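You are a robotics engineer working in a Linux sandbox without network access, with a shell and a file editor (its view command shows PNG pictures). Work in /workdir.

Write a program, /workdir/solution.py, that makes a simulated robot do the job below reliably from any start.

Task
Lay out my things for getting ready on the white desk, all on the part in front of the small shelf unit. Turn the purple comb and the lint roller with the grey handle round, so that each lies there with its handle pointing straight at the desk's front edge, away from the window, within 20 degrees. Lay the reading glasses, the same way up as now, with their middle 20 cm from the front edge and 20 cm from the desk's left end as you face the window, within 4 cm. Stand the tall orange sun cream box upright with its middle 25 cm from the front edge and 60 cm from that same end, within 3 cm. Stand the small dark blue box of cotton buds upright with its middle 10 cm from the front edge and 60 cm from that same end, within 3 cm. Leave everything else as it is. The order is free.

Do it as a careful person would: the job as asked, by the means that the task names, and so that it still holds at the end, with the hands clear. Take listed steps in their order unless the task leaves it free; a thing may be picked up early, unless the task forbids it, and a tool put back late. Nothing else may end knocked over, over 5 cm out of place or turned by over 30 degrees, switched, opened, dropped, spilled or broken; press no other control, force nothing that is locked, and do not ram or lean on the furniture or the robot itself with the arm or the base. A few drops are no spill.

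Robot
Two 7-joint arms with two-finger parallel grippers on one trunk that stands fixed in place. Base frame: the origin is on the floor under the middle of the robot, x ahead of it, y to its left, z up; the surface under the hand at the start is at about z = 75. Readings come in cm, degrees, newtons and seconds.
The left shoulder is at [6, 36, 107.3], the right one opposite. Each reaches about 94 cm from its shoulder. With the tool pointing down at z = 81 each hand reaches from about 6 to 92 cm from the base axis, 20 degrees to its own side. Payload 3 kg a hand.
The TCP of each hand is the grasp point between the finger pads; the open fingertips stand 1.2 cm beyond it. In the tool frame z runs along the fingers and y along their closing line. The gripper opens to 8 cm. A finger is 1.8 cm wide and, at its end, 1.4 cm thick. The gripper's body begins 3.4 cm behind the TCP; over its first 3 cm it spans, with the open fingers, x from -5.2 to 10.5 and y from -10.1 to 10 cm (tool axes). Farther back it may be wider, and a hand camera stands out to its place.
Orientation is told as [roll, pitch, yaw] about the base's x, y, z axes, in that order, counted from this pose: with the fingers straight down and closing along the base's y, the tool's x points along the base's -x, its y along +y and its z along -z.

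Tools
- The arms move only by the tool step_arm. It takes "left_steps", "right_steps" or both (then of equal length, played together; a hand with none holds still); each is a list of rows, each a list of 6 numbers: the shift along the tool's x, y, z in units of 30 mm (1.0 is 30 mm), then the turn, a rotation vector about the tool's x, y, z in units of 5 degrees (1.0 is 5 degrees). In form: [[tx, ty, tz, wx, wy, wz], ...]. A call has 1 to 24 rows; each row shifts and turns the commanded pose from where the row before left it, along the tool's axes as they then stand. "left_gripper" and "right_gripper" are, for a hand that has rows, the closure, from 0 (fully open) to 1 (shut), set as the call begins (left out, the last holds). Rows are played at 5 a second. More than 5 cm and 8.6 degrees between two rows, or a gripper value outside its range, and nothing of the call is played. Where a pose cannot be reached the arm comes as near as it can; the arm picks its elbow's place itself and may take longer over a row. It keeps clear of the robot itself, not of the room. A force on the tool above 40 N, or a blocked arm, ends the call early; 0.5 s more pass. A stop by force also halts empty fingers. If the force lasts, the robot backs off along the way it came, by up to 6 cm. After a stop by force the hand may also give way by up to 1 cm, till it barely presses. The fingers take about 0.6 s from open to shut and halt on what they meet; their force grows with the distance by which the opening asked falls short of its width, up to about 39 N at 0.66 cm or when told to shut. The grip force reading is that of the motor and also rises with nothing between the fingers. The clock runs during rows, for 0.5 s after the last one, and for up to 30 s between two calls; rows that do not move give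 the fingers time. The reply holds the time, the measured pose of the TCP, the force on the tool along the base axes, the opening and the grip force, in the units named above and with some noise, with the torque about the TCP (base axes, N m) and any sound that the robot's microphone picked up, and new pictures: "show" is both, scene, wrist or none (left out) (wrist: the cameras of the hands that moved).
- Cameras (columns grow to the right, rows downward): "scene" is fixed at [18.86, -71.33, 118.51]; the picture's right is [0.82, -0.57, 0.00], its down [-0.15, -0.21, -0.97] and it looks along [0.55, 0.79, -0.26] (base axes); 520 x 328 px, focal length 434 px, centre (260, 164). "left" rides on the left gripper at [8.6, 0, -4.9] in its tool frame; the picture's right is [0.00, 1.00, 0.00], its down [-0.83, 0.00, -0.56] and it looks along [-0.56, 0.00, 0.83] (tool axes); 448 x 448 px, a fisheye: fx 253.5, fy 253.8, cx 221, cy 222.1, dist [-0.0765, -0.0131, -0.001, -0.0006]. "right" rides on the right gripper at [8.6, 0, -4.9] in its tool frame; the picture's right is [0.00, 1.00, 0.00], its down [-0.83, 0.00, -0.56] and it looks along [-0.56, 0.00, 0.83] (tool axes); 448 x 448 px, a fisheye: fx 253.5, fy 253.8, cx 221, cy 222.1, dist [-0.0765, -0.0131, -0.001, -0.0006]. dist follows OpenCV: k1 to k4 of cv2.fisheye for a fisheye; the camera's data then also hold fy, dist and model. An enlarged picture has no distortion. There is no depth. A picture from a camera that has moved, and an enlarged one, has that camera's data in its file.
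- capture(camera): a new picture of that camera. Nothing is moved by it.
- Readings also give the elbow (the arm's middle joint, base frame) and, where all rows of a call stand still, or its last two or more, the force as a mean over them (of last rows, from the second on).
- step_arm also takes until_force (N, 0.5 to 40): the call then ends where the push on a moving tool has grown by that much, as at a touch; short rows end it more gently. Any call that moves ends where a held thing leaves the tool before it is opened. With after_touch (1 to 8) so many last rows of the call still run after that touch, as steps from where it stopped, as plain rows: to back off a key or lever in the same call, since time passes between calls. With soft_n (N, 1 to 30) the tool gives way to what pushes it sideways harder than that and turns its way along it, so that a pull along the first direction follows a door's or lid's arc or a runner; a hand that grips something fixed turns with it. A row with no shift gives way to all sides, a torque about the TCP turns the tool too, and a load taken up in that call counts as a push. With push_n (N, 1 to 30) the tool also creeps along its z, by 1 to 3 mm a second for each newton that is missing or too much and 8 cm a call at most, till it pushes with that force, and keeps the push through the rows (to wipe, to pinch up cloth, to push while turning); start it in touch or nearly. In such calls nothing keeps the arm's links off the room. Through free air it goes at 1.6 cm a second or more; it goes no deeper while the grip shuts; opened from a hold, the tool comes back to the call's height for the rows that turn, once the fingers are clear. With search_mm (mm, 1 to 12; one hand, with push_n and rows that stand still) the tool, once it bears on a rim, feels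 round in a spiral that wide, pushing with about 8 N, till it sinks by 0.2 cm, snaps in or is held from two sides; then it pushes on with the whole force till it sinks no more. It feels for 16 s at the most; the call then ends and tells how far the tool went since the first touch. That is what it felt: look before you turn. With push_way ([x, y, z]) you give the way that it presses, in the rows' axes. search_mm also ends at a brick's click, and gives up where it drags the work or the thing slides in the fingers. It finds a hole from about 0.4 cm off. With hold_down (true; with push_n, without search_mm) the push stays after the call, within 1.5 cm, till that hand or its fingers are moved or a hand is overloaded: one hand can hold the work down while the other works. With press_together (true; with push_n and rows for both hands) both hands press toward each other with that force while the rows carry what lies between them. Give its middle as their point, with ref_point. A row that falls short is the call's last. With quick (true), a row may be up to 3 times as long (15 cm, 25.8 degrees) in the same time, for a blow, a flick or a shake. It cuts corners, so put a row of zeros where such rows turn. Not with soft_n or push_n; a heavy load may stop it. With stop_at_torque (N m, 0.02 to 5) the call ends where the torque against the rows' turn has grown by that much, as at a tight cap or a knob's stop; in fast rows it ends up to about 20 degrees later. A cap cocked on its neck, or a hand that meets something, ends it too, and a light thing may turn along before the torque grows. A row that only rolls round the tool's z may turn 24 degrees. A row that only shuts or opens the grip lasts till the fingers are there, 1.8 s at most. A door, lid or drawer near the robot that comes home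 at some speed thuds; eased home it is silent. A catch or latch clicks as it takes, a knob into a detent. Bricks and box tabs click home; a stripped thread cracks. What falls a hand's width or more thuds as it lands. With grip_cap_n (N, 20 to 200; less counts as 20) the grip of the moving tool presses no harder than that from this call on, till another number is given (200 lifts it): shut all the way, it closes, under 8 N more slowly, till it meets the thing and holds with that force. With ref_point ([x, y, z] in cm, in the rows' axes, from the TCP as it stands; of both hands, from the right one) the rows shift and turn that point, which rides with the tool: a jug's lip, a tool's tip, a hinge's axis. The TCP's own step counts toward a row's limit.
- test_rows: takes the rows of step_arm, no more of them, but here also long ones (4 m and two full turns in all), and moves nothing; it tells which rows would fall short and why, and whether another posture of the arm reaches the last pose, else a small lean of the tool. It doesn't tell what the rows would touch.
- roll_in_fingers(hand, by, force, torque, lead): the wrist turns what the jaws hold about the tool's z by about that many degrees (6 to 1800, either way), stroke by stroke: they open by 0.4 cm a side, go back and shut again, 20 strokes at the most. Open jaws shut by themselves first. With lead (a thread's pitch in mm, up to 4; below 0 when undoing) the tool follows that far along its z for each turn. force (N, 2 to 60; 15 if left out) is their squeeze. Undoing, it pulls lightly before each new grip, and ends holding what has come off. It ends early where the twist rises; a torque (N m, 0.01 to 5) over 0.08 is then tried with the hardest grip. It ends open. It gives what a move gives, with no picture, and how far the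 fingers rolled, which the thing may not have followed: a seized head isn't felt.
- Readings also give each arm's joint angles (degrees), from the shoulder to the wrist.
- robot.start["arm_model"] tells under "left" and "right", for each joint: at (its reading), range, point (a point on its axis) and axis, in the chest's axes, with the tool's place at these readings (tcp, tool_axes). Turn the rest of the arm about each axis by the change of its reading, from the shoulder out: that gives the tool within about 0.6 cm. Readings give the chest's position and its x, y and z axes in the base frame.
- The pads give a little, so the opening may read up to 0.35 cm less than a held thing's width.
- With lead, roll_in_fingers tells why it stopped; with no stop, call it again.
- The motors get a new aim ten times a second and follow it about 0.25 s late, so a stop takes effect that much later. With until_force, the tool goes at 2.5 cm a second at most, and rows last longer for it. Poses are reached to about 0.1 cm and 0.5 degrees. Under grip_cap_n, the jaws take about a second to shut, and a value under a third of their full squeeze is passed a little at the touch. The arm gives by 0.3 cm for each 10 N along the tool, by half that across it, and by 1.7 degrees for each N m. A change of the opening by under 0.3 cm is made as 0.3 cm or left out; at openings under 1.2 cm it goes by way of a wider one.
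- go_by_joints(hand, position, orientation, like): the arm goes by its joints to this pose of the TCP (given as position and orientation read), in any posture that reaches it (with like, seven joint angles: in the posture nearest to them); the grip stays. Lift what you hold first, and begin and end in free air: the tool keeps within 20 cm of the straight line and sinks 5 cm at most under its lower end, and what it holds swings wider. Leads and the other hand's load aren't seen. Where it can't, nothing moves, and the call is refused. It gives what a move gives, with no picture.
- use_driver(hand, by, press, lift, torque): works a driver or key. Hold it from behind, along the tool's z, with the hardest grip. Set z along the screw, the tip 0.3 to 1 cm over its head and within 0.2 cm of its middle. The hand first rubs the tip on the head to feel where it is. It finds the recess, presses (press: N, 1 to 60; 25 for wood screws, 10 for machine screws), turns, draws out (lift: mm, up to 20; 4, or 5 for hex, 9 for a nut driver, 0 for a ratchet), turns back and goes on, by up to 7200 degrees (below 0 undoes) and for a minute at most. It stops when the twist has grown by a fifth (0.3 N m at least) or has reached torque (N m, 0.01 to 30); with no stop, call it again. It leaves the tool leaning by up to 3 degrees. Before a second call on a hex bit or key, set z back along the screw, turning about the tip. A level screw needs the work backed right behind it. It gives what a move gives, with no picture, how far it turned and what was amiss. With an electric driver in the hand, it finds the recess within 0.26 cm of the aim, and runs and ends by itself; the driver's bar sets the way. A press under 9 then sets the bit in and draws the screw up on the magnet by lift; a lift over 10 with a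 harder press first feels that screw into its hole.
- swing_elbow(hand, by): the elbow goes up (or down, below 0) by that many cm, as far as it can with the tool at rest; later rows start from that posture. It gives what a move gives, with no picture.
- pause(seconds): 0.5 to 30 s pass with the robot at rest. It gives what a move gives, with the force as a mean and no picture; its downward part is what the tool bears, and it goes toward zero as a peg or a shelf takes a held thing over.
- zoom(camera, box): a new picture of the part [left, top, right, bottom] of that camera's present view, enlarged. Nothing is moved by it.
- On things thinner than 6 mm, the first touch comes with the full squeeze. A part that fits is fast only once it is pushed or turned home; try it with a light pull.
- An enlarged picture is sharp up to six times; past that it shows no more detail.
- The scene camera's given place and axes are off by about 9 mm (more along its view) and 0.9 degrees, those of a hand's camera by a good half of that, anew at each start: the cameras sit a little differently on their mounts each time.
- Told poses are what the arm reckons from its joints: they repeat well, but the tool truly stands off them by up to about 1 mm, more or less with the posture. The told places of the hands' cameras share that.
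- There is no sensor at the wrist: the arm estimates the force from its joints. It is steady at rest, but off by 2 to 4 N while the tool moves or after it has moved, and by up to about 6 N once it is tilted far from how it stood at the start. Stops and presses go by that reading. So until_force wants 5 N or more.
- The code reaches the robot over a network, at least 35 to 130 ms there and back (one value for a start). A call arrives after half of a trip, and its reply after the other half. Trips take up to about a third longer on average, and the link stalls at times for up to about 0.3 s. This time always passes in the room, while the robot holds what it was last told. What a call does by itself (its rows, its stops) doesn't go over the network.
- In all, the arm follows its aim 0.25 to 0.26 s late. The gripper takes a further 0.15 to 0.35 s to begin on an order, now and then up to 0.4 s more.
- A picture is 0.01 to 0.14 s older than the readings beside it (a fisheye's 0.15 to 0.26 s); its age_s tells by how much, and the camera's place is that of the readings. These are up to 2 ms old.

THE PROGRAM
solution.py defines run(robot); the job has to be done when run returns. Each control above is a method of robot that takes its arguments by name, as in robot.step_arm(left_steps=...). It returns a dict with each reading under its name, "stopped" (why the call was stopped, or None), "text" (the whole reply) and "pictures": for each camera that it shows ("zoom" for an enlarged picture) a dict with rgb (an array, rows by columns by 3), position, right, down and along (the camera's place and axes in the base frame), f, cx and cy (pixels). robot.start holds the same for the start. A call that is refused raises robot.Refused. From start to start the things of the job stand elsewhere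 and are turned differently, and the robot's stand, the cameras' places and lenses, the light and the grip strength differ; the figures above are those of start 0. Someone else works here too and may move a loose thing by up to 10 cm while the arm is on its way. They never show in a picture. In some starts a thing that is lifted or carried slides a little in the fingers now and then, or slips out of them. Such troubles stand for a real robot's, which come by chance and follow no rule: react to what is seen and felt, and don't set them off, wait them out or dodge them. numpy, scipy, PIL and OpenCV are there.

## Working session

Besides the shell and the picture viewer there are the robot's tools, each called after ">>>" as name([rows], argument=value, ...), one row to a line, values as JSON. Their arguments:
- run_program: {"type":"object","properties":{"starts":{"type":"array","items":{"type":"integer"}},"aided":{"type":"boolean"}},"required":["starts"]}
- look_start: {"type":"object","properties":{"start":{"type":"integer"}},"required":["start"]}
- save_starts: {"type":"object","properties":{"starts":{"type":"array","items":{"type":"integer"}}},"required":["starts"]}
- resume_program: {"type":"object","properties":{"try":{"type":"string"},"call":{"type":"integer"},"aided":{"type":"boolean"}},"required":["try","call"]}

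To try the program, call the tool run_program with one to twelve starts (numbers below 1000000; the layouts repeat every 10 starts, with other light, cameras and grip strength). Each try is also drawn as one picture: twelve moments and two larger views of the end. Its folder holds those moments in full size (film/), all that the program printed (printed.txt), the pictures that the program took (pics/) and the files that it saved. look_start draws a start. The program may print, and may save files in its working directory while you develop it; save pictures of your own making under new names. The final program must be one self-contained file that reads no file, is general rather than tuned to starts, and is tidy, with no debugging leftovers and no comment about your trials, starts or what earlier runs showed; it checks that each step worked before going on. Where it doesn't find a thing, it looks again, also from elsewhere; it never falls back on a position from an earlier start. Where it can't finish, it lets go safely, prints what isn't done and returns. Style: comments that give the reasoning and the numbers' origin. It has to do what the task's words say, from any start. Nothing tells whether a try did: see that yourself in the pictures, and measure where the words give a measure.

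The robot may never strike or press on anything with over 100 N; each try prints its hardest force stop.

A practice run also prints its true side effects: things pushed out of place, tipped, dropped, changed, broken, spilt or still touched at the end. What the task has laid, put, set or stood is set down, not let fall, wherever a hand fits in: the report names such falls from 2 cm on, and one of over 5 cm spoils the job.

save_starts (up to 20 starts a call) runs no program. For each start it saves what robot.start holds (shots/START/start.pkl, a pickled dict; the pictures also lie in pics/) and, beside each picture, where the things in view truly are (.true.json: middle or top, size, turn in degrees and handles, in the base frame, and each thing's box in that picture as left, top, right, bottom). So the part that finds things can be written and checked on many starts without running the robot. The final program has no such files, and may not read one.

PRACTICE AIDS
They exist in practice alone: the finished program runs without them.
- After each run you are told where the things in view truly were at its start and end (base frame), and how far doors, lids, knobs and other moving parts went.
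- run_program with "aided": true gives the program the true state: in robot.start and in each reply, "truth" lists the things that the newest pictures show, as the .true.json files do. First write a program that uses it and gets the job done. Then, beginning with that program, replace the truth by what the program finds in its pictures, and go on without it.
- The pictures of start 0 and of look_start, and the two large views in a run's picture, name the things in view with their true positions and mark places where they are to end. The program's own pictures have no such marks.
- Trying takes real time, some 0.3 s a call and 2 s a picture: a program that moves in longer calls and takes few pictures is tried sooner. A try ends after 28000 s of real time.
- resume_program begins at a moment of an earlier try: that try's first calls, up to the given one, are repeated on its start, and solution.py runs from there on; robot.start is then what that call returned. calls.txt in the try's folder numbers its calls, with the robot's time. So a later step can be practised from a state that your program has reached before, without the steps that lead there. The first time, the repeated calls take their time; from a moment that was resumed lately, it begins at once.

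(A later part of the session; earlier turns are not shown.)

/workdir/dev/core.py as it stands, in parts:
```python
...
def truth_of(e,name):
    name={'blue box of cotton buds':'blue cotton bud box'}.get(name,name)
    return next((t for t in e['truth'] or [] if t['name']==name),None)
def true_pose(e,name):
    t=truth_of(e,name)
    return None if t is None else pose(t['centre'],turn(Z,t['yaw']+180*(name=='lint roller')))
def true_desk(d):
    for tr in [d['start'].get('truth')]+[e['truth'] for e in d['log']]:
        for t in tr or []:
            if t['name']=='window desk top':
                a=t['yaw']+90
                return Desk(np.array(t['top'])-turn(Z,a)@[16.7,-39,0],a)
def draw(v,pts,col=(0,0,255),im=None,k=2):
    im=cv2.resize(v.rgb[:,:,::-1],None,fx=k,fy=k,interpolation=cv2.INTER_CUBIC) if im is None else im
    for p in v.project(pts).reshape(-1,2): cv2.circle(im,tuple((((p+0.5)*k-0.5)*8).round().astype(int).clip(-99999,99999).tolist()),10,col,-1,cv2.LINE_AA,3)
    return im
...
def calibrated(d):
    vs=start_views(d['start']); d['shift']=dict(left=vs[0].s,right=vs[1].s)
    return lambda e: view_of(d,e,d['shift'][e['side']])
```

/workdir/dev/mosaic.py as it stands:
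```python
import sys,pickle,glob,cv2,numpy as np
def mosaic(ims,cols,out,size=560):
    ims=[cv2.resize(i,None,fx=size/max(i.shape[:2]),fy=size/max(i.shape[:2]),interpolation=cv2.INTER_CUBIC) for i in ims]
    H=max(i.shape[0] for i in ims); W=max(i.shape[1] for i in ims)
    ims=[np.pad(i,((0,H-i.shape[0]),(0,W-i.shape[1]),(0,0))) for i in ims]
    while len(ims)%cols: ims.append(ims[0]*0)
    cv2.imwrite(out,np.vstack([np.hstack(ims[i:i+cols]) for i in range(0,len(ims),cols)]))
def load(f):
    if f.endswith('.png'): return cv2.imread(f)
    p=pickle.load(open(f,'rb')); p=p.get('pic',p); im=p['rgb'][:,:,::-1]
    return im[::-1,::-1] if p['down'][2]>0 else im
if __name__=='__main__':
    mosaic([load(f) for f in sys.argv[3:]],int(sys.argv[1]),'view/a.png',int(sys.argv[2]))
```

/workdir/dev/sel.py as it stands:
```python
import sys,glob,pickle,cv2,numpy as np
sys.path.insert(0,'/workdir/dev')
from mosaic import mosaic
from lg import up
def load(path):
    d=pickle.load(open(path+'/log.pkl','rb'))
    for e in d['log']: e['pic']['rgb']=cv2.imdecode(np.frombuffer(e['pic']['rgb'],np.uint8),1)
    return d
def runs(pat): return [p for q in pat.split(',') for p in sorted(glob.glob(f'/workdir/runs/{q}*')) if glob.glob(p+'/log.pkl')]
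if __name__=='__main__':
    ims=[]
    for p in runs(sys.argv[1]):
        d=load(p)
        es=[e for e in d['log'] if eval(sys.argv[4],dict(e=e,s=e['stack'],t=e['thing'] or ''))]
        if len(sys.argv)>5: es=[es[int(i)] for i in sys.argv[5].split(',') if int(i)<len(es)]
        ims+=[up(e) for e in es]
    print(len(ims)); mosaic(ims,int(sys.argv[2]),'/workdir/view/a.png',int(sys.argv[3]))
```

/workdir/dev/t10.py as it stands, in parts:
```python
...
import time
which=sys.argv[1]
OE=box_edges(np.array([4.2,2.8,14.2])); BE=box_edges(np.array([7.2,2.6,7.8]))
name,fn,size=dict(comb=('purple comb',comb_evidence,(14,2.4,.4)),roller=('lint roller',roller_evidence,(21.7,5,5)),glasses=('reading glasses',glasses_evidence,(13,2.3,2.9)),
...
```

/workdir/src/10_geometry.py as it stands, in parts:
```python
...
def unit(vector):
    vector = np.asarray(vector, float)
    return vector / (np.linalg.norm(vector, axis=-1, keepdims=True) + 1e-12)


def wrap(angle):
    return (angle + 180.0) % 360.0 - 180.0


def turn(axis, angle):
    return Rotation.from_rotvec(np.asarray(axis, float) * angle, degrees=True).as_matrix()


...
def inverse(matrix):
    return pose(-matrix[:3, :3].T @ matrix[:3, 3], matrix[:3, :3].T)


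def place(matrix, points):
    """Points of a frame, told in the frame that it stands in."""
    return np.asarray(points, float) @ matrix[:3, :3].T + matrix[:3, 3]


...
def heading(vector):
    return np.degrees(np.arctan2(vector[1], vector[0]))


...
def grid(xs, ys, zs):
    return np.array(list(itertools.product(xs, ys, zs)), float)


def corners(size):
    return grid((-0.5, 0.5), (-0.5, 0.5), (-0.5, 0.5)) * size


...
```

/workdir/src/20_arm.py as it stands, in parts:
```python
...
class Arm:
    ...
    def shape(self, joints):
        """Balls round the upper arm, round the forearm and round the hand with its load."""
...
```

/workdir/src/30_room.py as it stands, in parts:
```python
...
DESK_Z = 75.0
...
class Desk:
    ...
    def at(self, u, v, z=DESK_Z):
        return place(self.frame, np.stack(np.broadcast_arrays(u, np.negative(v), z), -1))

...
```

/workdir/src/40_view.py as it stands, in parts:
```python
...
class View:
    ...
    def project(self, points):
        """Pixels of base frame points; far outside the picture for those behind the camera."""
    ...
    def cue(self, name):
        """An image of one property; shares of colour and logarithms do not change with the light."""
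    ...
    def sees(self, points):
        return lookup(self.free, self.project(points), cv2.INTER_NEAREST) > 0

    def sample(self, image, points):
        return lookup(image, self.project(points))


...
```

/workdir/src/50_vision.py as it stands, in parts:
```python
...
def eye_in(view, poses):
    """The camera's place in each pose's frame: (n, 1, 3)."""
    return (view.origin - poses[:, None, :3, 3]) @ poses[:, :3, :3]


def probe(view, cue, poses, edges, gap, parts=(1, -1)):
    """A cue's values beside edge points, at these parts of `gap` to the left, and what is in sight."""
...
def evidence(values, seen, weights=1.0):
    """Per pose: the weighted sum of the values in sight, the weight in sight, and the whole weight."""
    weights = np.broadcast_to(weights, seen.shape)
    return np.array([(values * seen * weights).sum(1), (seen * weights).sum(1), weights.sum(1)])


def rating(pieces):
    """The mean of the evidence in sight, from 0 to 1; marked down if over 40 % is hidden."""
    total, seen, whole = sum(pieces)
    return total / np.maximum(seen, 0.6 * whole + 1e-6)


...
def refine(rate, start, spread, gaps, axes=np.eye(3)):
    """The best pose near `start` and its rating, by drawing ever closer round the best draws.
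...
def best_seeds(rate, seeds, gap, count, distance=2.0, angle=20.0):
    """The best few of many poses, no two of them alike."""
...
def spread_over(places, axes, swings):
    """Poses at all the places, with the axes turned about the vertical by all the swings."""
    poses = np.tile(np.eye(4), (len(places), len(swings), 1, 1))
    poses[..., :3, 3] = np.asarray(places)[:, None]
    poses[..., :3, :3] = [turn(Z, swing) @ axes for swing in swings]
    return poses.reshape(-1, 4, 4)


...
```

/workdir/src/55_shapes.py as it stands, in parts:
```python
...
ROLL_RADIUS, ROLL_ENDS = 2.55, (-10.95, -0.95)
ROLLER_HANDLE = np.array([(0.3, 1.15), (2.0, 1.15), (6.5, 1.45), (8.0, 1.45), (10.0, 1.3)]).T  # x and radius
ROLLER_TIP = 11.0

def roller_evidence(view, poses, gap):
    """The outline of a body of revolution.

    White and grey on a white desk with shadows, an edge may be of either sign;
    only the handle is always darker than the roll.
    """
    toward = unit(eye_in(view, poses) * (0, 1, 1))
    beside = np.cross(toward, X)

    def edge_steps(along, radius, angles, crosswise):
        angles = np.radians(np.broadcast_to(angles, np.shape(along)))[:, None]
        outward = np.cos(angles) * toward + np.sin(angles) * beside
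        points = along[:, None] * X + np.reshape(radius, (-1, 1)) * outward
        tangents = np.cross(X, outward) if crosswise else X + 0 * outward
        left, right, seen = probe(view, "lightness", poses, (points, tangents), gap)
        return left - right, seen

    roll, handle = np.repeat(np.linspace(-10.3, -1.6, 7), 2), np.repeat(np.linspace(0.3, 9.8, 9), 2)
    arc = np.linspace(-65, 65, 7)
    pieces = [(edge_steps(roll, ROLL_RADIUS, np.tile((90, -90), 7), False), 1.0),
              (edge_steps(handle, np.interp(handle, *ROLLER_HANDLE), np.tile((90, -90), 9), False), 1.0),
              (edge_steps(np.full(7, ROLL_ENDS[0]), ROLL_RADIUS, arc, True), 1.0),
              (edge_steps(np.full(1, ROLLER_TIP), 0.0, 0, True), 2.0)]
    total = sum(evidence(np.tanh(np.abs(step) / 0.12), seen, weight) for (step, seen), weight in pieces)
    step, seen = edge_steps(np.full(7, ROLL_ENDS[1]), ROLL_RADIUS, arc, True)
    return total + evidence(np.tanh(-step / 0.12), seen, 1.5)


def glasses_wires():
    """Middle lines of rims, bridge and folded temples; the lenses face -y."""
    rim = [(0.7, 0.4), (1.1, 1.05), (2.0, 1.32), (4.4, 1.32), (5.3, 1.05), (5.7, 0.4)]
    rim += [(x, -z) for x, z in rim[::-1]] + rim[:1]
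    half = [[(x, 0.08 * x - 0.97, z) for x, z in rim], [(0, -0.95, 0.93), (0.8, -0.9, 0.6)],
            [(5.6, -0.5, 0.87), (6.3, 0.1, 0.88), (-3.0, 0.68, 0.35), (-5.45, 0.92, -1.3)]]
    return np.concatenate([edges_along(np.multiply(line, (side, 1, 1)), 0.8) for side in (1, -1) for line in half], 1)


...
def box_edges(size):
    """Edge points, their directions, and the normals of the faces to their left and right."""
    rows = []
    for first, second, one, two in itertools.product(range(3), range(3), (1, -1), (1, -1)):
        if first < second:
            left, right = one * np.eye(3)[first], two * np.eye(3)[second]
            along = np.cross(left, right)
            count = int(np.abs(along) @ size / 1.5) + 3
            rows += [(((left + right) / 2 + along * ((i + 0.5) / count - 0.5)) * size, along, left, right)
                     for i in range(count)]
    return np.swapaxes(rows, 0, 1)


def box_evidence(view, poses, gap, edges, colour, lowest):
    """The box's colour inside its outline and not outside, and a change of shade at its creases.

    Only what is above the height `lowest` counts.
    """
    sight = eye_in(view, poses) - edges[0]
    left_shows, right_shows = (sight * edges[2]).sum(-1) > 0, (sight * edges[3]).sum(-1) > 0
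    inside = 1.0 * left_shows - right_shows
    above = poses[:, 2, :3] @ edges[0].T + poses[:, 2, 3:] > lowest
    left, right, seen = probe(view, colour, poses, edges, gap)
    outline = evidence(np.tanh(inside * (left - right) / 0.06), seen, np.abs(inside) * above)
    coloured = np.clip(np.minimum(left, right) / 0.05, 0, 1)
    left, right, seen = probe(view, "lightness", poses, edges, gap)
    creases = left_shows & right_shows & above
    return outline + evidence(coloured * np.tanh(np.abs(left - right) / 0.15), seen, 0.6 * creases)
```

View /workdir/view/a.png

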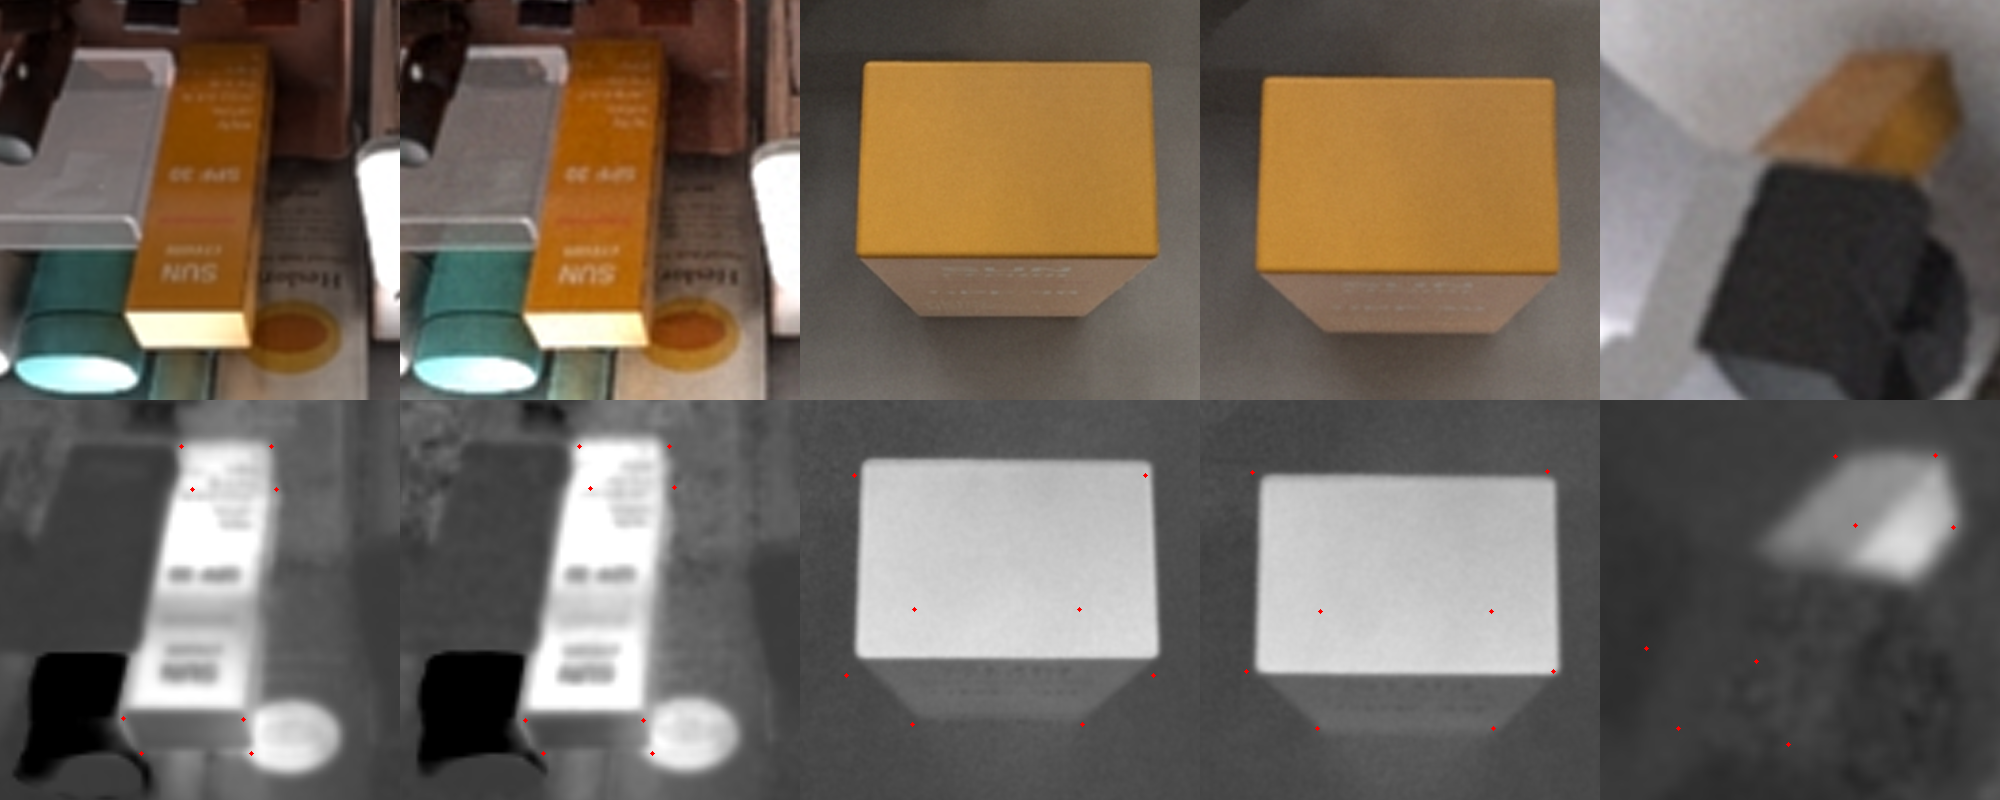

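```bash
cd /workdir && python3 - <<'EOF'
p='src/55_shapes.py'; s=open(p).read()
a=s.index("def box_evidence(")
s=s[:a]+'''def box_evidence(view, poses, gap, edges, colour, lowest):
    """The box's colour inside its outline and not outside; only what is above `lowest` counts.

    Glare bleaches single faces, so a change of shade will do for an edge as long
    as the box as a whole has the colour.
    """
    sight = eye_in(view, poses) - edges[0]
    above = poses[:, 2, :3] @ edges[0].T + poses[:, 2, 3:] > lowest
    left_shows, right_shows = (above & ((sight * normals).sum(-1) > 0) for normals in edges[2:])
    inside = 1.0 * left_shows - right_shows
    left, right, seen = probe(view, colour, poses, edges, gap)
    tint = np.where(inside, inside * (left - right), np.abs(left - right))
    coloured = sum(evidence(np.clip(side / 0.06, 0, 1), seen, shows)
                   for side, shows in ((left, left_shows), (right, right_shows)))
    left, right, _ = probe(view, "lightness", poses, edges, gap)
    edge = np.tanh(tint / 0.06 + np.abs(left - right) / np.where(inside, 0.5, 0.15))
    share = np.minimum(1, 1.5 * coloured[0] / (coloured[1] + 1e-6))
    return evidence(edge * share[:, None], seen, np.abs(inside) + 0.6 * (left_shows & right_shows))


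'''
s=s.replace('''    rows = []
    for first, second, one, two''','''    size = size - 0.1  # the edges are rounded
    rows = []
    for first, second, one, two''')
open(p,'w').write(s)
EOF
for w in blue orange; do echo $w; python3 dev/t10.py $w 005,006,008; cp view/a.png view/a_$w.png; done
```

```text
blue
('desk', 'tcp>9') 11 rating min 0.96 med 0.97 err mean [ 0.    0.19 -0.09] sd [0.1  0.09 0.51] max [0.22 0.44 1.07] t 0.06
('shelf', 'at') 12 rating min 0.98 med 0.98 err mean [ 0.03  0.21 -0.67] sd [0.09 0.08 0.76] max [0.15 0.33 1.96] t 0.06
('shelf', 'far') 23 rating min 0.95 med 0.97 err mean [-0.21 -0.01 -0.82] sd [0.14 0.24 1.03] max [0.4  0.43 3.47] t 0.06
('shelf', 'tcp>4.5') 30 rating min 0.94 med 0.98 err mean [-0.04  0.08 -0.39] sd [0.1  0.16 0.94] max [0.19 0.43 2.55] t 0.06
('008_start14', 1) 0.96 [-0.28 -0.12 -0.  ] -3.5
('008_start27', 4) 0.97 [-0.19  0.27  0.  ] 1.6
('006_start11', 23) 0.98 [-0.12  0.39  0.  ] 0.9
('006_start11', 22) 0.99 [-0.18  0.43 -0.  ] 0.8
orange
('desk', 'far') 7 rating min 0.65 med 0.74 err mean [ 0.   -0.09  1.81] sd [0.21 0.26 1.05] max [0.39 0.49 3.1 ] t 0.09
('desk', 'tcp>4.5') 1 rating min 1.00 med 1.00 err mean [-0.05  0.24 -2.09] sd [0. 0. 0.] max [0.05 0.24 2.09] t 0.09
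('desk', 'tcp>9') 11 rating min 0.83 med 0.87 err mean [-0.02  0.16  0.53] sd [0.11 0.16 0.84] max [0.21 0.44 2.31] t 0.06
('shelf', 'far') 34 rating min 0.82 med 0.87 err mean [-0.05 -0.07 -3.37] sd [0.15 0.61 2.67] max [0.46 3.   8.33] t 0.06
('shelf', 'tcp>4.5') 19 rating min 0.98 med 1.00 err mean [ 0.05  0.15 -0.21] sd [0.08 0.07 0.71] max [0.16 0.27 1.37] t 0.06
('shelf', 'tcp>9') 17 rating min 0.87 med 1.00 err mean [ 0.01  0.14 -0.24] sd [0.12 0.08 1.2 ] max [0.2  0.31 2.5 ] t 0.06
('006_start11', 29) 0.91 [-0.46 -3.    0.  ] -8.3
('/005_start0', 24) 0.83 [-0.07  0.58  0.  ] -7.4
('/005_start0', 30) 0.83 [-0.07  0.61 -0.  ] -6.6
('008_start20', 1) 0.85 [ 0.18 -0.11  0.  ] -7.8
```

```bash
cd /workdir && cat > dev/t12.py <<'EOF'
exec(open('/workdir/dev/core.py').read())
for p in ('006_start13','006_start16'):
    d=load('runs/'+p); print(open('runs/'+p+'/printed.txt').read()[:900])
    for e in d['log'][:9]:
        t=truth_of(e,'lint roller'); s=e['side']
        print(e['state']['time_s'],e['stack'][1:3],s,t and (t['centre'],t['yaw']),e['state'][s+'_position'])
EOF
python3 dev/t12.py
```

```text
   [truth] lint roller [12.4 54.1 77.6] yaw 38.0 tilt 61 moved 5.7 t 18.6
   [truth] lint roller [15.5 58.1 77.6] yaw 42.0 tilt 37 moved 5.1 t 19.7
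   [truth] lint roller [15.4 58.  77.6] yaw 42.0 tilt 34 moved 0.1 t None
   [truth] lint roller [15.5 58.1 77.6] yaw 42.0 tilt 36 moved 0.1 t 22.7
grip 0.0 20.3 (np.float64(0.04960025691570046), np.float64(0.10000000000000002))
lint roller: missed it
lint roller: it has moved
grip 2.29 29.0 (np.float64(0.042526398749381696), np.float64(0.3162277298936567))
   [held] lint roller [1.65 0.06 0.31] tilt 36 opening 2.29 t 43.6
hover 2.26
   [stop] step_arm stopped in row 13 (left hand): touch
down stopped in row 13 (left hand): the force on the tool changed by as much as was asked; the commanded pose now lies on the row's line, as far along as the tool got 0.010000000000005116 [0.7, -0.9, 2.2] 2.26
   [stop] step_arm stopped in row 10 (left hand)
3.2 ['survey', 'run'] left ([57.3, -9.7, 77.6], 28.0) [56.96, 4.22, 112.32]
10.6 ['calibrate', 'transfer'] left ([57.3, -9.7, 77.6], 28.0) [61.8, 20.95, 91.97]
17.3 ['close_look', 'transfer'] left ([57.3, -9.7, 77.6], 28.0) [55.89, -10.44, 89.89]
19.7 ['close_look', 'transfer'] left ([62.2, -19.0, 77.6], 42.0) [55.89, -10.45, 83.88]
23.8 ['close_look', 'transfer'] left ([62.3, -19.1, 77.6], 42.0) [55.84, -10.45, 77.91]
30.2 ['close_look', 'transfer'] left ([62.3, -19.1, 77.6], 42.0) [55.95, -10.46, 89.9]
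33.4 ['close_look', 'transfer'] left ([62.3, -19.1, 77.6], 42.0) [61.13, -20.17, 89.88]
35.7 ['close_look', 'transfer'] left ([62.3, -19.1, 77.6], 42.0) [61.14, -20.14, 83.97]
40.1 ['close_look', 'transfer'] left ([62.3, -19.1, 77.6], 42.0) [61.1, -20.17, 77.85]
   [truth] lint roller [10.4 38.5 77.6] yaw -145.0 tilt 54 moved 5.3 t 22.7
lint roller: it has moved
grip 2.25 30.6 (np.float64(0.09745052379902645), np.float64(0.14142134726243152))
   [held] lint roller [ 1.56 -0.05  0.27] tilt 54 opening 2.25 t 37.2
hover 2.25
   [stop] step_arm stopped in row 14 (right hand): touch
down stopped in row 14 (right hand): the force on the tool changed by as much as was asked; the commanded pose now lies on the row's line, as far along as the tool got 0.04000000000000625 [0.0, 1.5, 0.0] 2.25
   [stop] step_arm stopped in row 10 (right hand): touch
touch stopped in row 10 (right hand): the force on the tool changed by as much as was asked; the commanded pose now lies on the row's line, as far along as the tool got 76.21 [1.6, 1.6, 0.5]
grip 1.22 17.9 (np.float64(0.07741220370801866), np.float64(0.30011623122819375))
   [held] purple comb [ 2.27 -0.52  1.1
3.5 ['survey', 'run'] left ([62.8, -9.8, 77.6], -147.0) [61.91, -0.76, 112.29]
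11.1 ['calibrate', 'transfer'] right ([62.8, -9.8, 77.6], -147.0) [66.78, -30.02, 92.03]
23.8 ['close_look', 'transfer'] right ([62.2, -4.5, 77.6], -145.0) [64.17, -8.93, 89.89]
26.2 ['close_look', 'transfer'] right ([62.2, -4.5, 77.6], -145.0) [63.49, -3.59, 89.88]
28.7 ['close_look', 'transfer'] right ([62.2, -4.5, 77.6], -145.0) [63.56, -3.58, 83.97]
33.3 ['close_look', 'transfer'] right ([62.2, -4.5, 77.6], -145.0) [63.51, -3.56, 77.86]
38.3 ['transfer', 'run'] right ([62.3, -4.5, 80.5], -146.0) [63.55, -3.57, 80.84]
46.1 ['transfer', 'run'] right ([67.8, -12.1, 80.6], -1.0) [66.22, -12.01, 80.86]
56.3 ['close_look', 'transfer'] right ([67.9, -12.0, 77.6], -1.0) [66.32, -11.94, 88.87]
```

```bash
cd /workdir && python3 - <<'EOF'
p='src/55_shapes.py'; s=open(p).read()
a=s.index("def roller_evidence("); b=s.index("def glasses_wires(")
s=s[:a]+'''def roller_evidence(view, poses, gap):
    """The outline of a body of revolution.

    White and grey on a white desk with shadows, an edge may be of either sign.
    A shadow's soft slope goes on beyond the gap, and is taken off.
    """
    toward = unit(eye_in(view, poses) * (0, 1, 1))
    beside = np.cross(toward, X)

    def edge(along, radius, angles, crosswise, weight=1.0):
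        angles = np.radians(np.broadcast_to(angles, np.shape(along)))[:, None]
        outward = np.cos(angles) * toward + np.sin(angles) * beside
        points = along[:, None] * X + np.reshape(radius, (-1, 1)) * outward
        tangents = np.cross(X, outward) if crosswise else X + 0 * outward
        left, right, far_left, far_right, seen = probe(view, "lightness", poses, (points, tangents), gap, (1, -1, 2, -2))
        return evidence(np.tanh(np.abs(left - right - SL*((far_left - left) + (right - far_right))) / SC), seen, weight)

    roll, handle = np.repeat(np.linspace(-10.3, -1.6, 7), 2), np.repeat(np.linspace(0.3, 9.8, 9), 2)
    return (edge(roll, ROLL_RADIUS, np.tile((90, -90), 7), False)
            + edge(handle, np.interp(handle, *ROLLER_HANDLE), np.tile((90, -90), 9), False)
            + edge(np.repeat(ROLL_ENDS, 7), ROLL_RADIUS, np.tile(np.linspace(-65, 65, 7), 2), True)
            + edge(np.array([ROLLER_TIP]), 0.0, 0, True, 2.0))


'''+s[b:]
open(p,'w').write(s)
p='dev/t10.py'; s=open(p).read()
s=s.replace("which=sys.argv[1]","which=sys.argv[1]\nif len(sys.argv)>3: exec(sys.argv[3])")
open(p,'w').write(s)
EOF
for o in "SL=0;SC=0.12" "SL=0;SC=0.06" "SL=1;SC=0.12" "SL=1;SC=0.06"; do echo $o; python3 dev/t10.py roller 005,006,008 "$o" | head -4; done
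```

```text
SL=0;SC=0.12
('desk', 'at') 5 rating min 0.54 med 0.69 err mean [ 0.46  0.08 -0.98] sd [0.79 0.06 0.88] max [1.71 0.18 2.34] t 0.03
('desk', 'far') 13 rating min 0.72 med 0.77 err mean [ 0.03 -0.04 -0.38] sd [0.21 0.24 0.84] max [0.49 0.54 2.03] t 0.04
('desk', 'tcp>4.5') 5 rating min 0.55 med 0.61 err mean [0.03 0.01 1.66] sd [0.08 0.82 5.06] max [ 0.15  1.46 11.54] t 0.03
('desk', 'tcp>9') 11 rating min 0.70 med 0.89 err mean [0.08 0.01 0.26] sd [0.15 0.17 1.17] max [0.28 0.36 2.82] t 0.03
SL=0;SC=0.06
('desk', 'at') 5 rating min 0.73 med 0.87 err mean [ 0.46  0.04 -0.53] sd [0.71 0.11 0.37] max [1.53 0.16 0.92] t 0.03
('desk', 'far') 13 rating min 0.82 med 0.90 err mean [0.02 0.04 0.03] sd [0.2  0.35 2.55] max [0.39 0.82 6.16] t 0.04
('desk', 'tcp>4.5') 5 rating min 0.70 med 0.72 err mean [-0.02 -0.15  0.43] sd [0.18 0.64 5.66] max [0.33 1.01 9.08] t 0.03
('desk', 'tcp>9') 11 rating min 0.86 med 0.96 err mean [ 0.09 -0.01  0.53] sd [0.14 0.22 0.75] max [0.3  0.56 2.26] t 0.03
SL=1;SC=0.12
('desk', 'at') 5 rating min 0.38 med 0.64 err mean [0.25 0.02 0.47] sd [0.74 0.07 0.67] max [1.62 0.16 1.25] t 0.03
('desk', 'far') 13 rating min 0.58 med 0.63 err mean [-0.06  0.02 -0.1 ] sd [0.17 0.27 0.62] max [0.43 0.71 1.01] t 0.04
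('desk', 'tcp>4.5') 5 rating min 0.54 med 0.66 err mean [0.13 0.02 0.2 ] sd [0.21 0.05 0.66] max [0.42 0.1  0.99] t 0.03
('desk', 'tcp>9') 11 rating min 0.65 med 0.86 err mean [0.01 0.03 0.56] sd [0.1  0.13 0.7 ] max [0.16 0.28 2.44] t 0.03
SL=1;SC=0.06
('desk', 'at') 5 rating min 0.62 med 0.77 err mean [ 0.58 -0.    0.53] sd [1.2  0.08 0.84] max [2.43 0.16 1.77] t 0.03
('desk', 'far') 13 rating min 0.74 med 0.82 err mean [-0.01 -0.   -0.28] sd [0.21 0.25 0.65] max [0.44 0.53 1.29] t 0.04
('desk', 'tcp>4.5') 5 rating min 0.75 med 0.81 err mean [ 0.14 -0.   -0.19] sd [0.22 0.07 0.66] max [0.41 0.1  1.06] t 0.03
('desk', 'tcp>9') 11 rating min 0.77 med 0.95 err mean [0.   0.03 0.53] sd [0.16 0.12 0.57] max [0.35 0.23 1.96] t 0.03
```

```bash
cd /workdir && python3 - <<'EOF'
p='src/55_shapes.py'; s=open(p).read()
s=s.replace('''        left, right, far_left, far_right, seen = probe(view, "lightness", poses, (points, tangents), gap, (1, -1, 2, -2))
        return evidence(np.tanh(np.abs(left - right - SL*((far_left - left) + (right - far_right))) / SC), seen, weight)
''','''        left, right, *outer, seen = probe(view, "lightness", poses, (points, tangents), gap, (1, -1, 2, -2))
        step = left - right
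        if gap < 0.4:
            step = (2 * step - (outer[0] - outer[1])) * 1.6
        return evidence(np.tanh(np.abs(step) / 0.12), seen, weight)
''').replace("A shadow's soft slope goes on beyond the gap, and is taken off.","In the fine fit a shadow's soft slope, which goes on beyond the gap, is taken off.")
open(p,'w').write(s)
EOF
cat > dev/t13.py <<'EOF'
exec(open('/workdir/dev/core.py').read())
import time,pickle,json
which=sys.argv[1]
OE=box_edges(np.array([4.2,2.8,14.2])); BE=box_edges(np.array([7.2,2.6,7.8]))
name,fn,size=dict(comb=('purple comb',comb_evidence,(14,2.4,.4)),roller=('lint roller',roller_evidence,(21.7,5.1,5.1)),glasses=('reading glasses',glasses_evidence,(13,2.3,2.9)),
  blue=('blue box of cotton buds',lambda v,p,g:box_evidence(v,p,g,BE,'blue',0),(7.2,2.6,7.8)),
  orange=('orange sun cream box',lambda v,p,g:box_evidence(v,p,g,OE,'orange',0),(4.2,2.8,14.2)))[which]
size=np.array(size)
I=np.eye(3)
rest=dict(comb=[I,turn(X,180)],roller=[I],glasses=[I,turn(X,90),turn(X,-90),turn(X,180)]).get(which,[I,turn(X,90),turn(Y,90)])
def search(v,desk):
    rate=lambda P,g: rating([fn(v,P,g)])
    seeds=[]
    for R in rest:
        h=abs(R[2])@size/2
        pl=desk.at(*grid(np.arange(0,33,1.3),np.arange(0,80,1.3),(DESK_Z+h,)).T)
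        pl=pl[v.sees(pl)]
        if which in('comb','blue','orange'):
            c=dict(comb='purple').get(which,which)
            pl=pl[np.max([v.sample(v.cue(c),pl+o) for o in grid((-1,0,1),(-1,0,1),(0,))],0)>0.07]
        if which=='glasses':
            L=np.array([v.sample(v.cue('lightness'),pl+o) for o in grid(np.arange(-1.5,1.6,.3),(-1,0,1),(0,)).tolist()+grid((-1,0,1),np.arange(-1.5,1.6,.3),(0,)).tolist()])
            pl=pl[np.median(L,0)-L.min(0)>0.35]
        if len(pl): seeds.append(spread_over(pl,R,np.arange(0,180 if which in('blue','orange') else 360,10)))
    if not seeds: return [],0
    n=sum(map(len,seeds))
    fits=[refine(rate,s,(0.7,0.7,0,0,0,4),(0.6,0.3,0.15)) for S in seeds for s in best_seeds(rate,S,0.8,8//len(rest)+1)]
    return sorted(fits,key=lambda f:-f[0]),n
ims=[]
for p in runs(sys.argv[2]):
    d=load(p); V=calibrated(d); desk=true_desk(d)
    for i,e in enumerate(d['log']):
        if e['side']=='scene' or not eval(sys.argv[3],dict(s=e['stack'],t=e['thing'],name=name)): continue
        v=V(e); T=true_pose(e,name); t=truth_of(e,name)
        t0=time.time(); fits,n=search(v,desk); t0=time.time()-t0
        ond=t is not None and t['foot_top_z'][0]<76
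        good=lambda F: ond and np.linalg.norm(F[:2,3]-T[:2,3])<1.5 and (which in('blue','orange') or t['tilt']>20 and which=='glasses' or abs(wrap(heading(F[:3,0])-heading(T[:3,0])))<8 and (which=='roller' or F[2,2]>0.9))
        tp=max([r for r,F in fits if good(F)],default=0); fp=max([r for r,F in fits if not good(F)],default=0)
        print(p[-11:],i,'on desk' if ond else 'absent ','vis %.1f'%(v.sees(place(T,corners(size)*.8)).mean() if ond else 0),'true %.2f false %.2f'%(tp,fp),n,'%.1fs'%t0, 'tilt',t and t.get('tilt'), fits[0][1][2,:3] if fits else '')
EOF
python3 dev/t13.py roller 005,006,008 "'survey' in s or t is None"; python3 dev/t13.py comb 005,006 "'survey' in s or t is None"
```

```text
/005_start0 0 on desk vis 1.0 true 0.76 false 0.53 54648 1.2s tilt 0 [-0.  0.  1.]
006_start11 0 on desk vis 1.0 true 0.73 false 0.80 55224 1.1s tilt 0 [0. 0. 1.]
006_start12 0 on desk vis 1.0 true 0.74 false 0.65 56448 1.1s tilt 0 [-0. -0.  1.]
006_start13 0 on desk vis 1.0 true 0.83 false 0.62 54648 1.0s tilt 0 [0. 0. 1.]
006_start14 0 on desk vis 1.0 true 0.84 false 0.58 56304 1.1s tilt 0 [0. 0. 1.]
006_start15 0 on desk vis 1.0 true 0.71 false 0.63 56124 1.1s tilt 0 [-0.  0.  1.]
006_start16 0 on desk vis 1.0 true 0.80 false 0.67 56304 1.1s tilt 0 [-0. -0.  1.]
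008_start12 0 on desk vis 1.0 true 0.70 false 0.62 56376 1.1s tilt 0 [0. 0. 1.]
008_start14 0 on desk vis 1.0 true 0.85 false 0.55 56304 1.2s tilt 0 [0. 0. 1.]
008_start20 0 on desk vis 1.0 true 0.80 false 0.80 55260 1.2s tilt 0 [ 0. -0.  1.]
008_start27 0 on desk vis 1.0 true 0.83 false 0.72 55584 1.1s tilt 0 [0. 0. 1.]
008_start28 0 on desk vis 1.0 true 0.77 false 0.84 54072 1.2s tilt 0 [0. 0. 1.]
008_start29 0 on desk vis 1.0 true 0.77 false 0.59 54252 1.2s tilt 0 [0. 0. 1.]
/005_start0 0 on desk vis 1.0 true 0.78 false 0.65 2376 0.3s tilt 0 [0. 0. 1.]
006_start11 0 on desk vis 1.0 true 0.88 false 0.70 2376 0.3s tilt 0 [0. 0. 1.]
006_start12 0 on desk vis 1.0 true 0.79 false 0.63 2304 0.3s tilt 0 [-0.  0.  1.]
006_start13 0 on desk vis 1.0 true 0.84 false 0.68 2592 0.2s tilt 0 [-0.  0.  1.]
006_start14 0 on desk vis 1.0 true 0.87 false 0.67 2232 0.3s tilt 0 [0. 0. 1.]
006_start15 0 on desk vis 1.0 true 0.81 false 0.62 2592 0.3s tilt 0 [0. 0. 1.]
006_start16 0 on desk vis 1.0 true 0.84 false 0.66 2304 0.3s tilt 0 [-0. -0.  1.]
```

```bash
cd /workdir && cat >> dev/t13.py <<'EOF'
        F=next((F for r,F in fits if not good(F)),None)
        if F is not None:
            pts=dict(comb=COMB_OUTLINE[0],glasses=GLASSES_WIRES[0],blue=BE[0],orange=OE[0]).get(which,np.vstack([grid(np.linspace(-10.95,-0.95,8),(-2.55,2.55),(0,)),grid(np.linspace(0,11,8),(-1.3,1.3),(0,))]))
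            ims.append((fp,draw(v,place(F,pts),(0,0,255),k=1)))
mosaic([i for _,i in sorted(ims,key=lambda a:-a[0])[:8]],4,'view/a.png',448)
EOF
python3 dev/t13.py roller 006,008 "'survey' in s" >/dev/null
```

```text
(no output)
```

View /workdir/view/a.png

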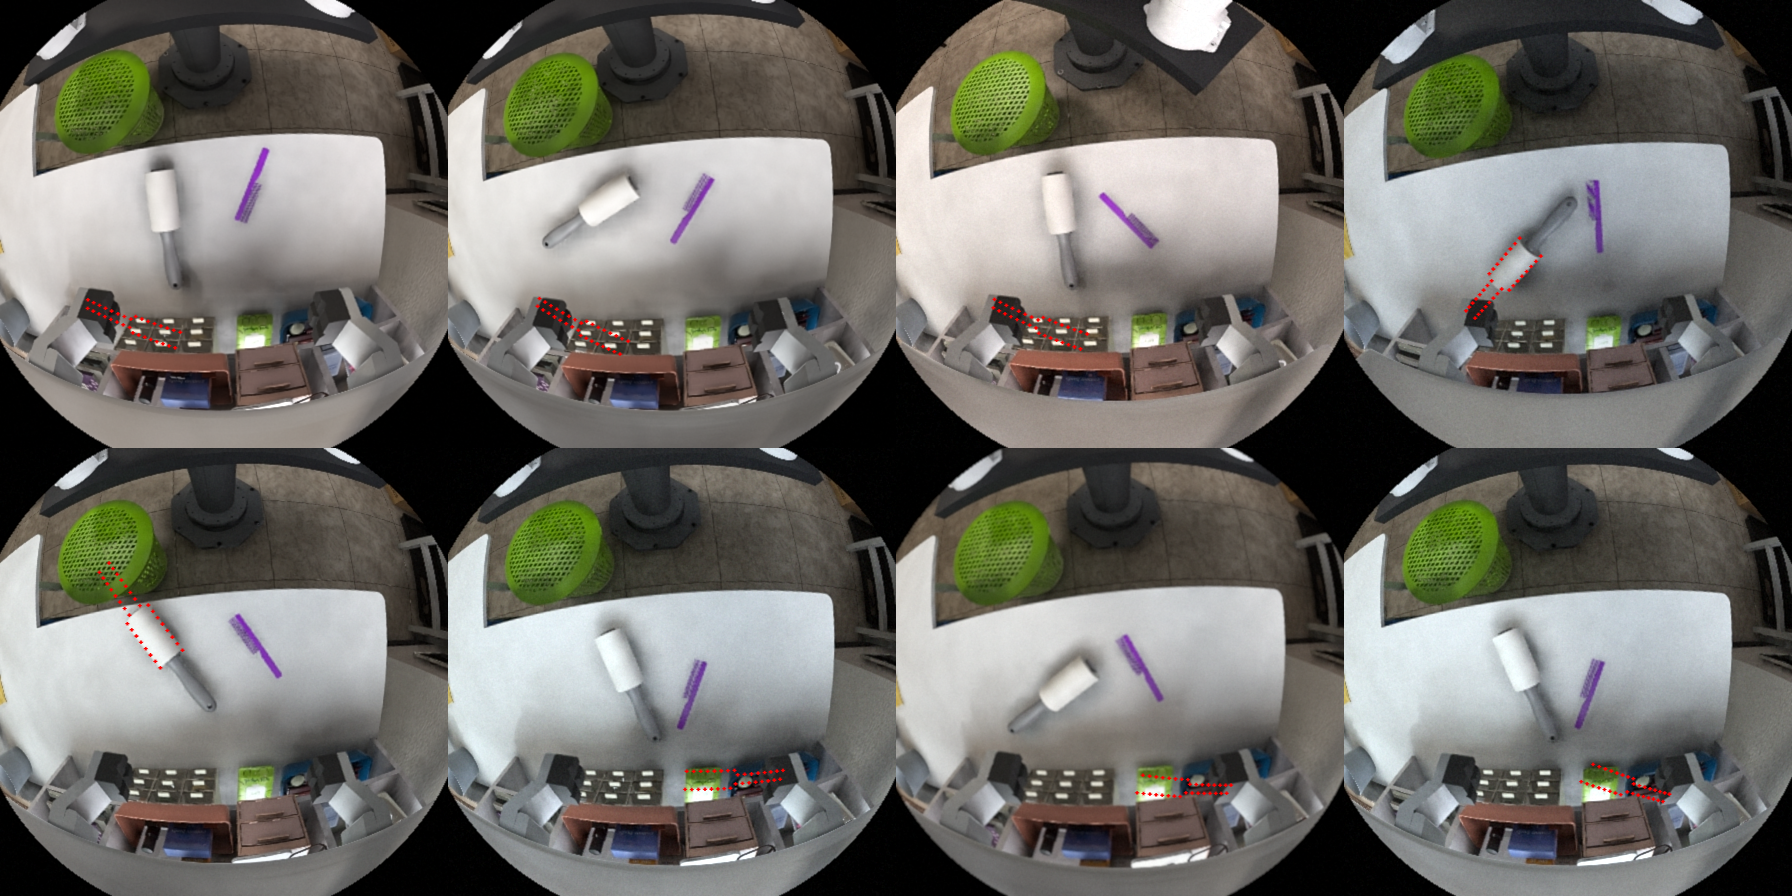

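```bash
cd /workdir && python3 - <<'EOF'
p='src/55_shapes.py'; s=open(p).read()
a=s.index("def roller_evidence("); b=s.index("def glasses_wires(")
s=s[:a]+'''def roller_evidence(view, poses, gap):
    """The outline of a body of revolution that is plain along its length.

    White and grey on a white desk with shadows, an edge may be of either sign.
    In the fine fit a shadow's soft slope, which goes on beyond the gap, is taken off.
    """
    toward = unit(eye_in(view, poses) * (0, 1, 1))
    beside = np.cross(toward, X)

    def probes(along, radius, angles, crosswise, parts):
        angles = np.radians(np.broadcast_to(angles, np.shape(along)))[:, None]
        outward = np.cos(angles) * toward + np.sin(angles) * beside
        points = along[:, None] * X + np.reshape(radius, (-1, 1)) * outward
        tangents = np.cross(X, outward) if crosswise else X + 0 * outward
        return probe(view, "lightness", poses, (points, tangents), gap, parts)

    def edge(*where, weight=1.0):
        left, right, far_left, far_right, seen = probes(*where, (1, -1, 2, -2))
        step = left - right if gap > 0.4 else 1.6 * (2 * (left - right) - (far_left - far_right))
        return evidence(np.tanh(np.abs(step) / 0.12), seen, weight)

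    def grain(along, radius):
        shade, seen = probes(along, radius, 0, False, (0,))
        return evidence(np.abs(np.diff(shade)), seen[:, 1:] & seen[:, :-1])

    roll, handle = np.linspace(-10.0, -1.9, 7), np.linspace(0.3, 9.8, 9)
    total = (edge(np.repeat(roll, 2), ROLL_RADIUS, np.tile((90, -90), 7), False)
             + edge(np.repeat(handle, 2), np.interp(np.repeat(handle, 2), *ROLLER_HANDLE), np.tile((90, -90), 9), False)
             + edge(np.repeat(ROLL_ENDS, 7), ROLL_RADIUS, np.tile(np.linspace(-65, 65, 7), 2), True)
             + edge(np.array([ROLLER_TIP]), 0.0, 0, True, weight=2.0))
    rough, count, _ = grain(roll, ROLL_RADIUS) + grain(handle[2:-1], 1.3)  # the handle has a hole at its end
    total[0] /= 1 + (rough / (count + 1e-6) / 0.15) ** 2
    return total


'''+s[b:]
open(p,'w').write(s)
EOF
python3 dev/t13.py roller 005,006,008 "'survey' in s" | cut -c1-60;  python3 dev/t10.py roller 005,006,008 | head -4
cat > dev/t14.py <<'EOF'
exec(open('/workdir/dev/core.py').read())
rows=[]
for name,size in (('blue box of cotton buds',(7.2,2.6,7.8)),('orange sun cream box',(4.2,2.8,14.2))):
    c=[]
    for p in runs('005,006,008'):
        d=load(p); V=calibrated(d)
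        for i,e in enumerate(d['log']):
            t=truth_of(e,name)
            if e['side']=='scene' or t is None or t['tilt']>1: continue
            T=true_pose(e,name); v=V(e); eye=place(inverse(T),v.origin)
            F=place(T,grid((-.45*size[0],.45*size[0]),(-size[1]/2,),(-.45*size[2],.45*size[2])))
            if eye[1]>-3 or not v.sees(F).all(): continue
            res=np.linalg.norm(np.diff(v.project(F[:2]),axis=0))/size[2]
            c.append((res*(1 if t['centre'][2]<90 else 0.6),v,T,eye))
    c.sort(key=lambda a:-a[0]); ims=[]
    for res,v,T,eye in c[:60:6]:
        k=26; xs=np.arange(-size[0]/2,size[0]/2,1/k); zs=np.arange(size[2]/2,-size[2]/2,-1/k)
        P=xs[None,:,None]*X+zs[:,None,None]*Z-size[1]/2*Y
        im=v.sample(v.rgb,place(T,P))[:,:,::-1]; im=(255*(im/255.)**0.6).astype(np.uint8); ims.append(np.pad(im,((2,2),(2,2),(0,0))))
    r=np.hstack(ims); rows.append(np.pad(r,((0,0),(0,2000-r.shape[1]),(0,0))))
cv2.imwrite('view/a.png',np.vstack(rows))
EOF
python3 dev/t14.py
```

```text
/005_start0 0 on desk vis 1.0 true 0.71 false 0.50 54648 1.4
006_start11 0 on desk vis 1.0 true 0.62 false 0.55 55224 1.4
006_start12 0 on desk vis 1.0 true 0.72 false 0.52 56448 1.4
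006_start13 0 on desk vis 1.0 true 0.81 false 0.51 54648 1.3
006_start14 0 on desk vis 1.0 true 0.84 false 0.67 56304 1.4
006_start15 0 on desk vis 1.0 true 0.71 false 0.32 56124 1.4
006_start16 0 on desk vis 1.0 true 0.81 false 0.47 56304 1.4
008_start12 0 on desk vis 1.0 true 0.00 false 0.52 56376 1.3
008_start14 0 on desk vis 1.0 true 0.84 false 0.64 56304 1.5
008_start20 0 on desk vis 1.0 true 0.79 false 0.31 55260 1.6
008_start27 0 on desk vis 1.0 true 0.81 false 0.70 55584 1.5
008_start28 0 on desk vis 1.0 true 0.77 false 0.54 54072 1.4
008_start29 0 on desk vis 1.0 true 0.75 false 0.50 54252 1.4
('desk', 'at') 5 rating min 0.45 med 0.47 err mean [-0.37  0.78  5.07] sd [1.78 1.   8.09] max [ 3.32  2.36 21.14] t 0.04
('desk', 'far') 13 rating min 0.68 med 0.77 err mean [ 0.02  0.02 -0.04] sd [0.21 0.28 0.64] max [0.49 0.71 1.27] t 0.05
('desk', 'tcp>4.5') 5 rating min 0.41 med 0.67 err mean [-0.25  0.15  0.76] sd [0.45 0.18 0.9 ] max [1.15 0.44 1.97] t 0.04
('desk', 'tcp>9') 11 rating min 0.61 med 0.82 err mean [-0.03  0.03  0.51] sd [0.13 0.1  0.55] max [0.31 0.16 1.65] t 0.04
```

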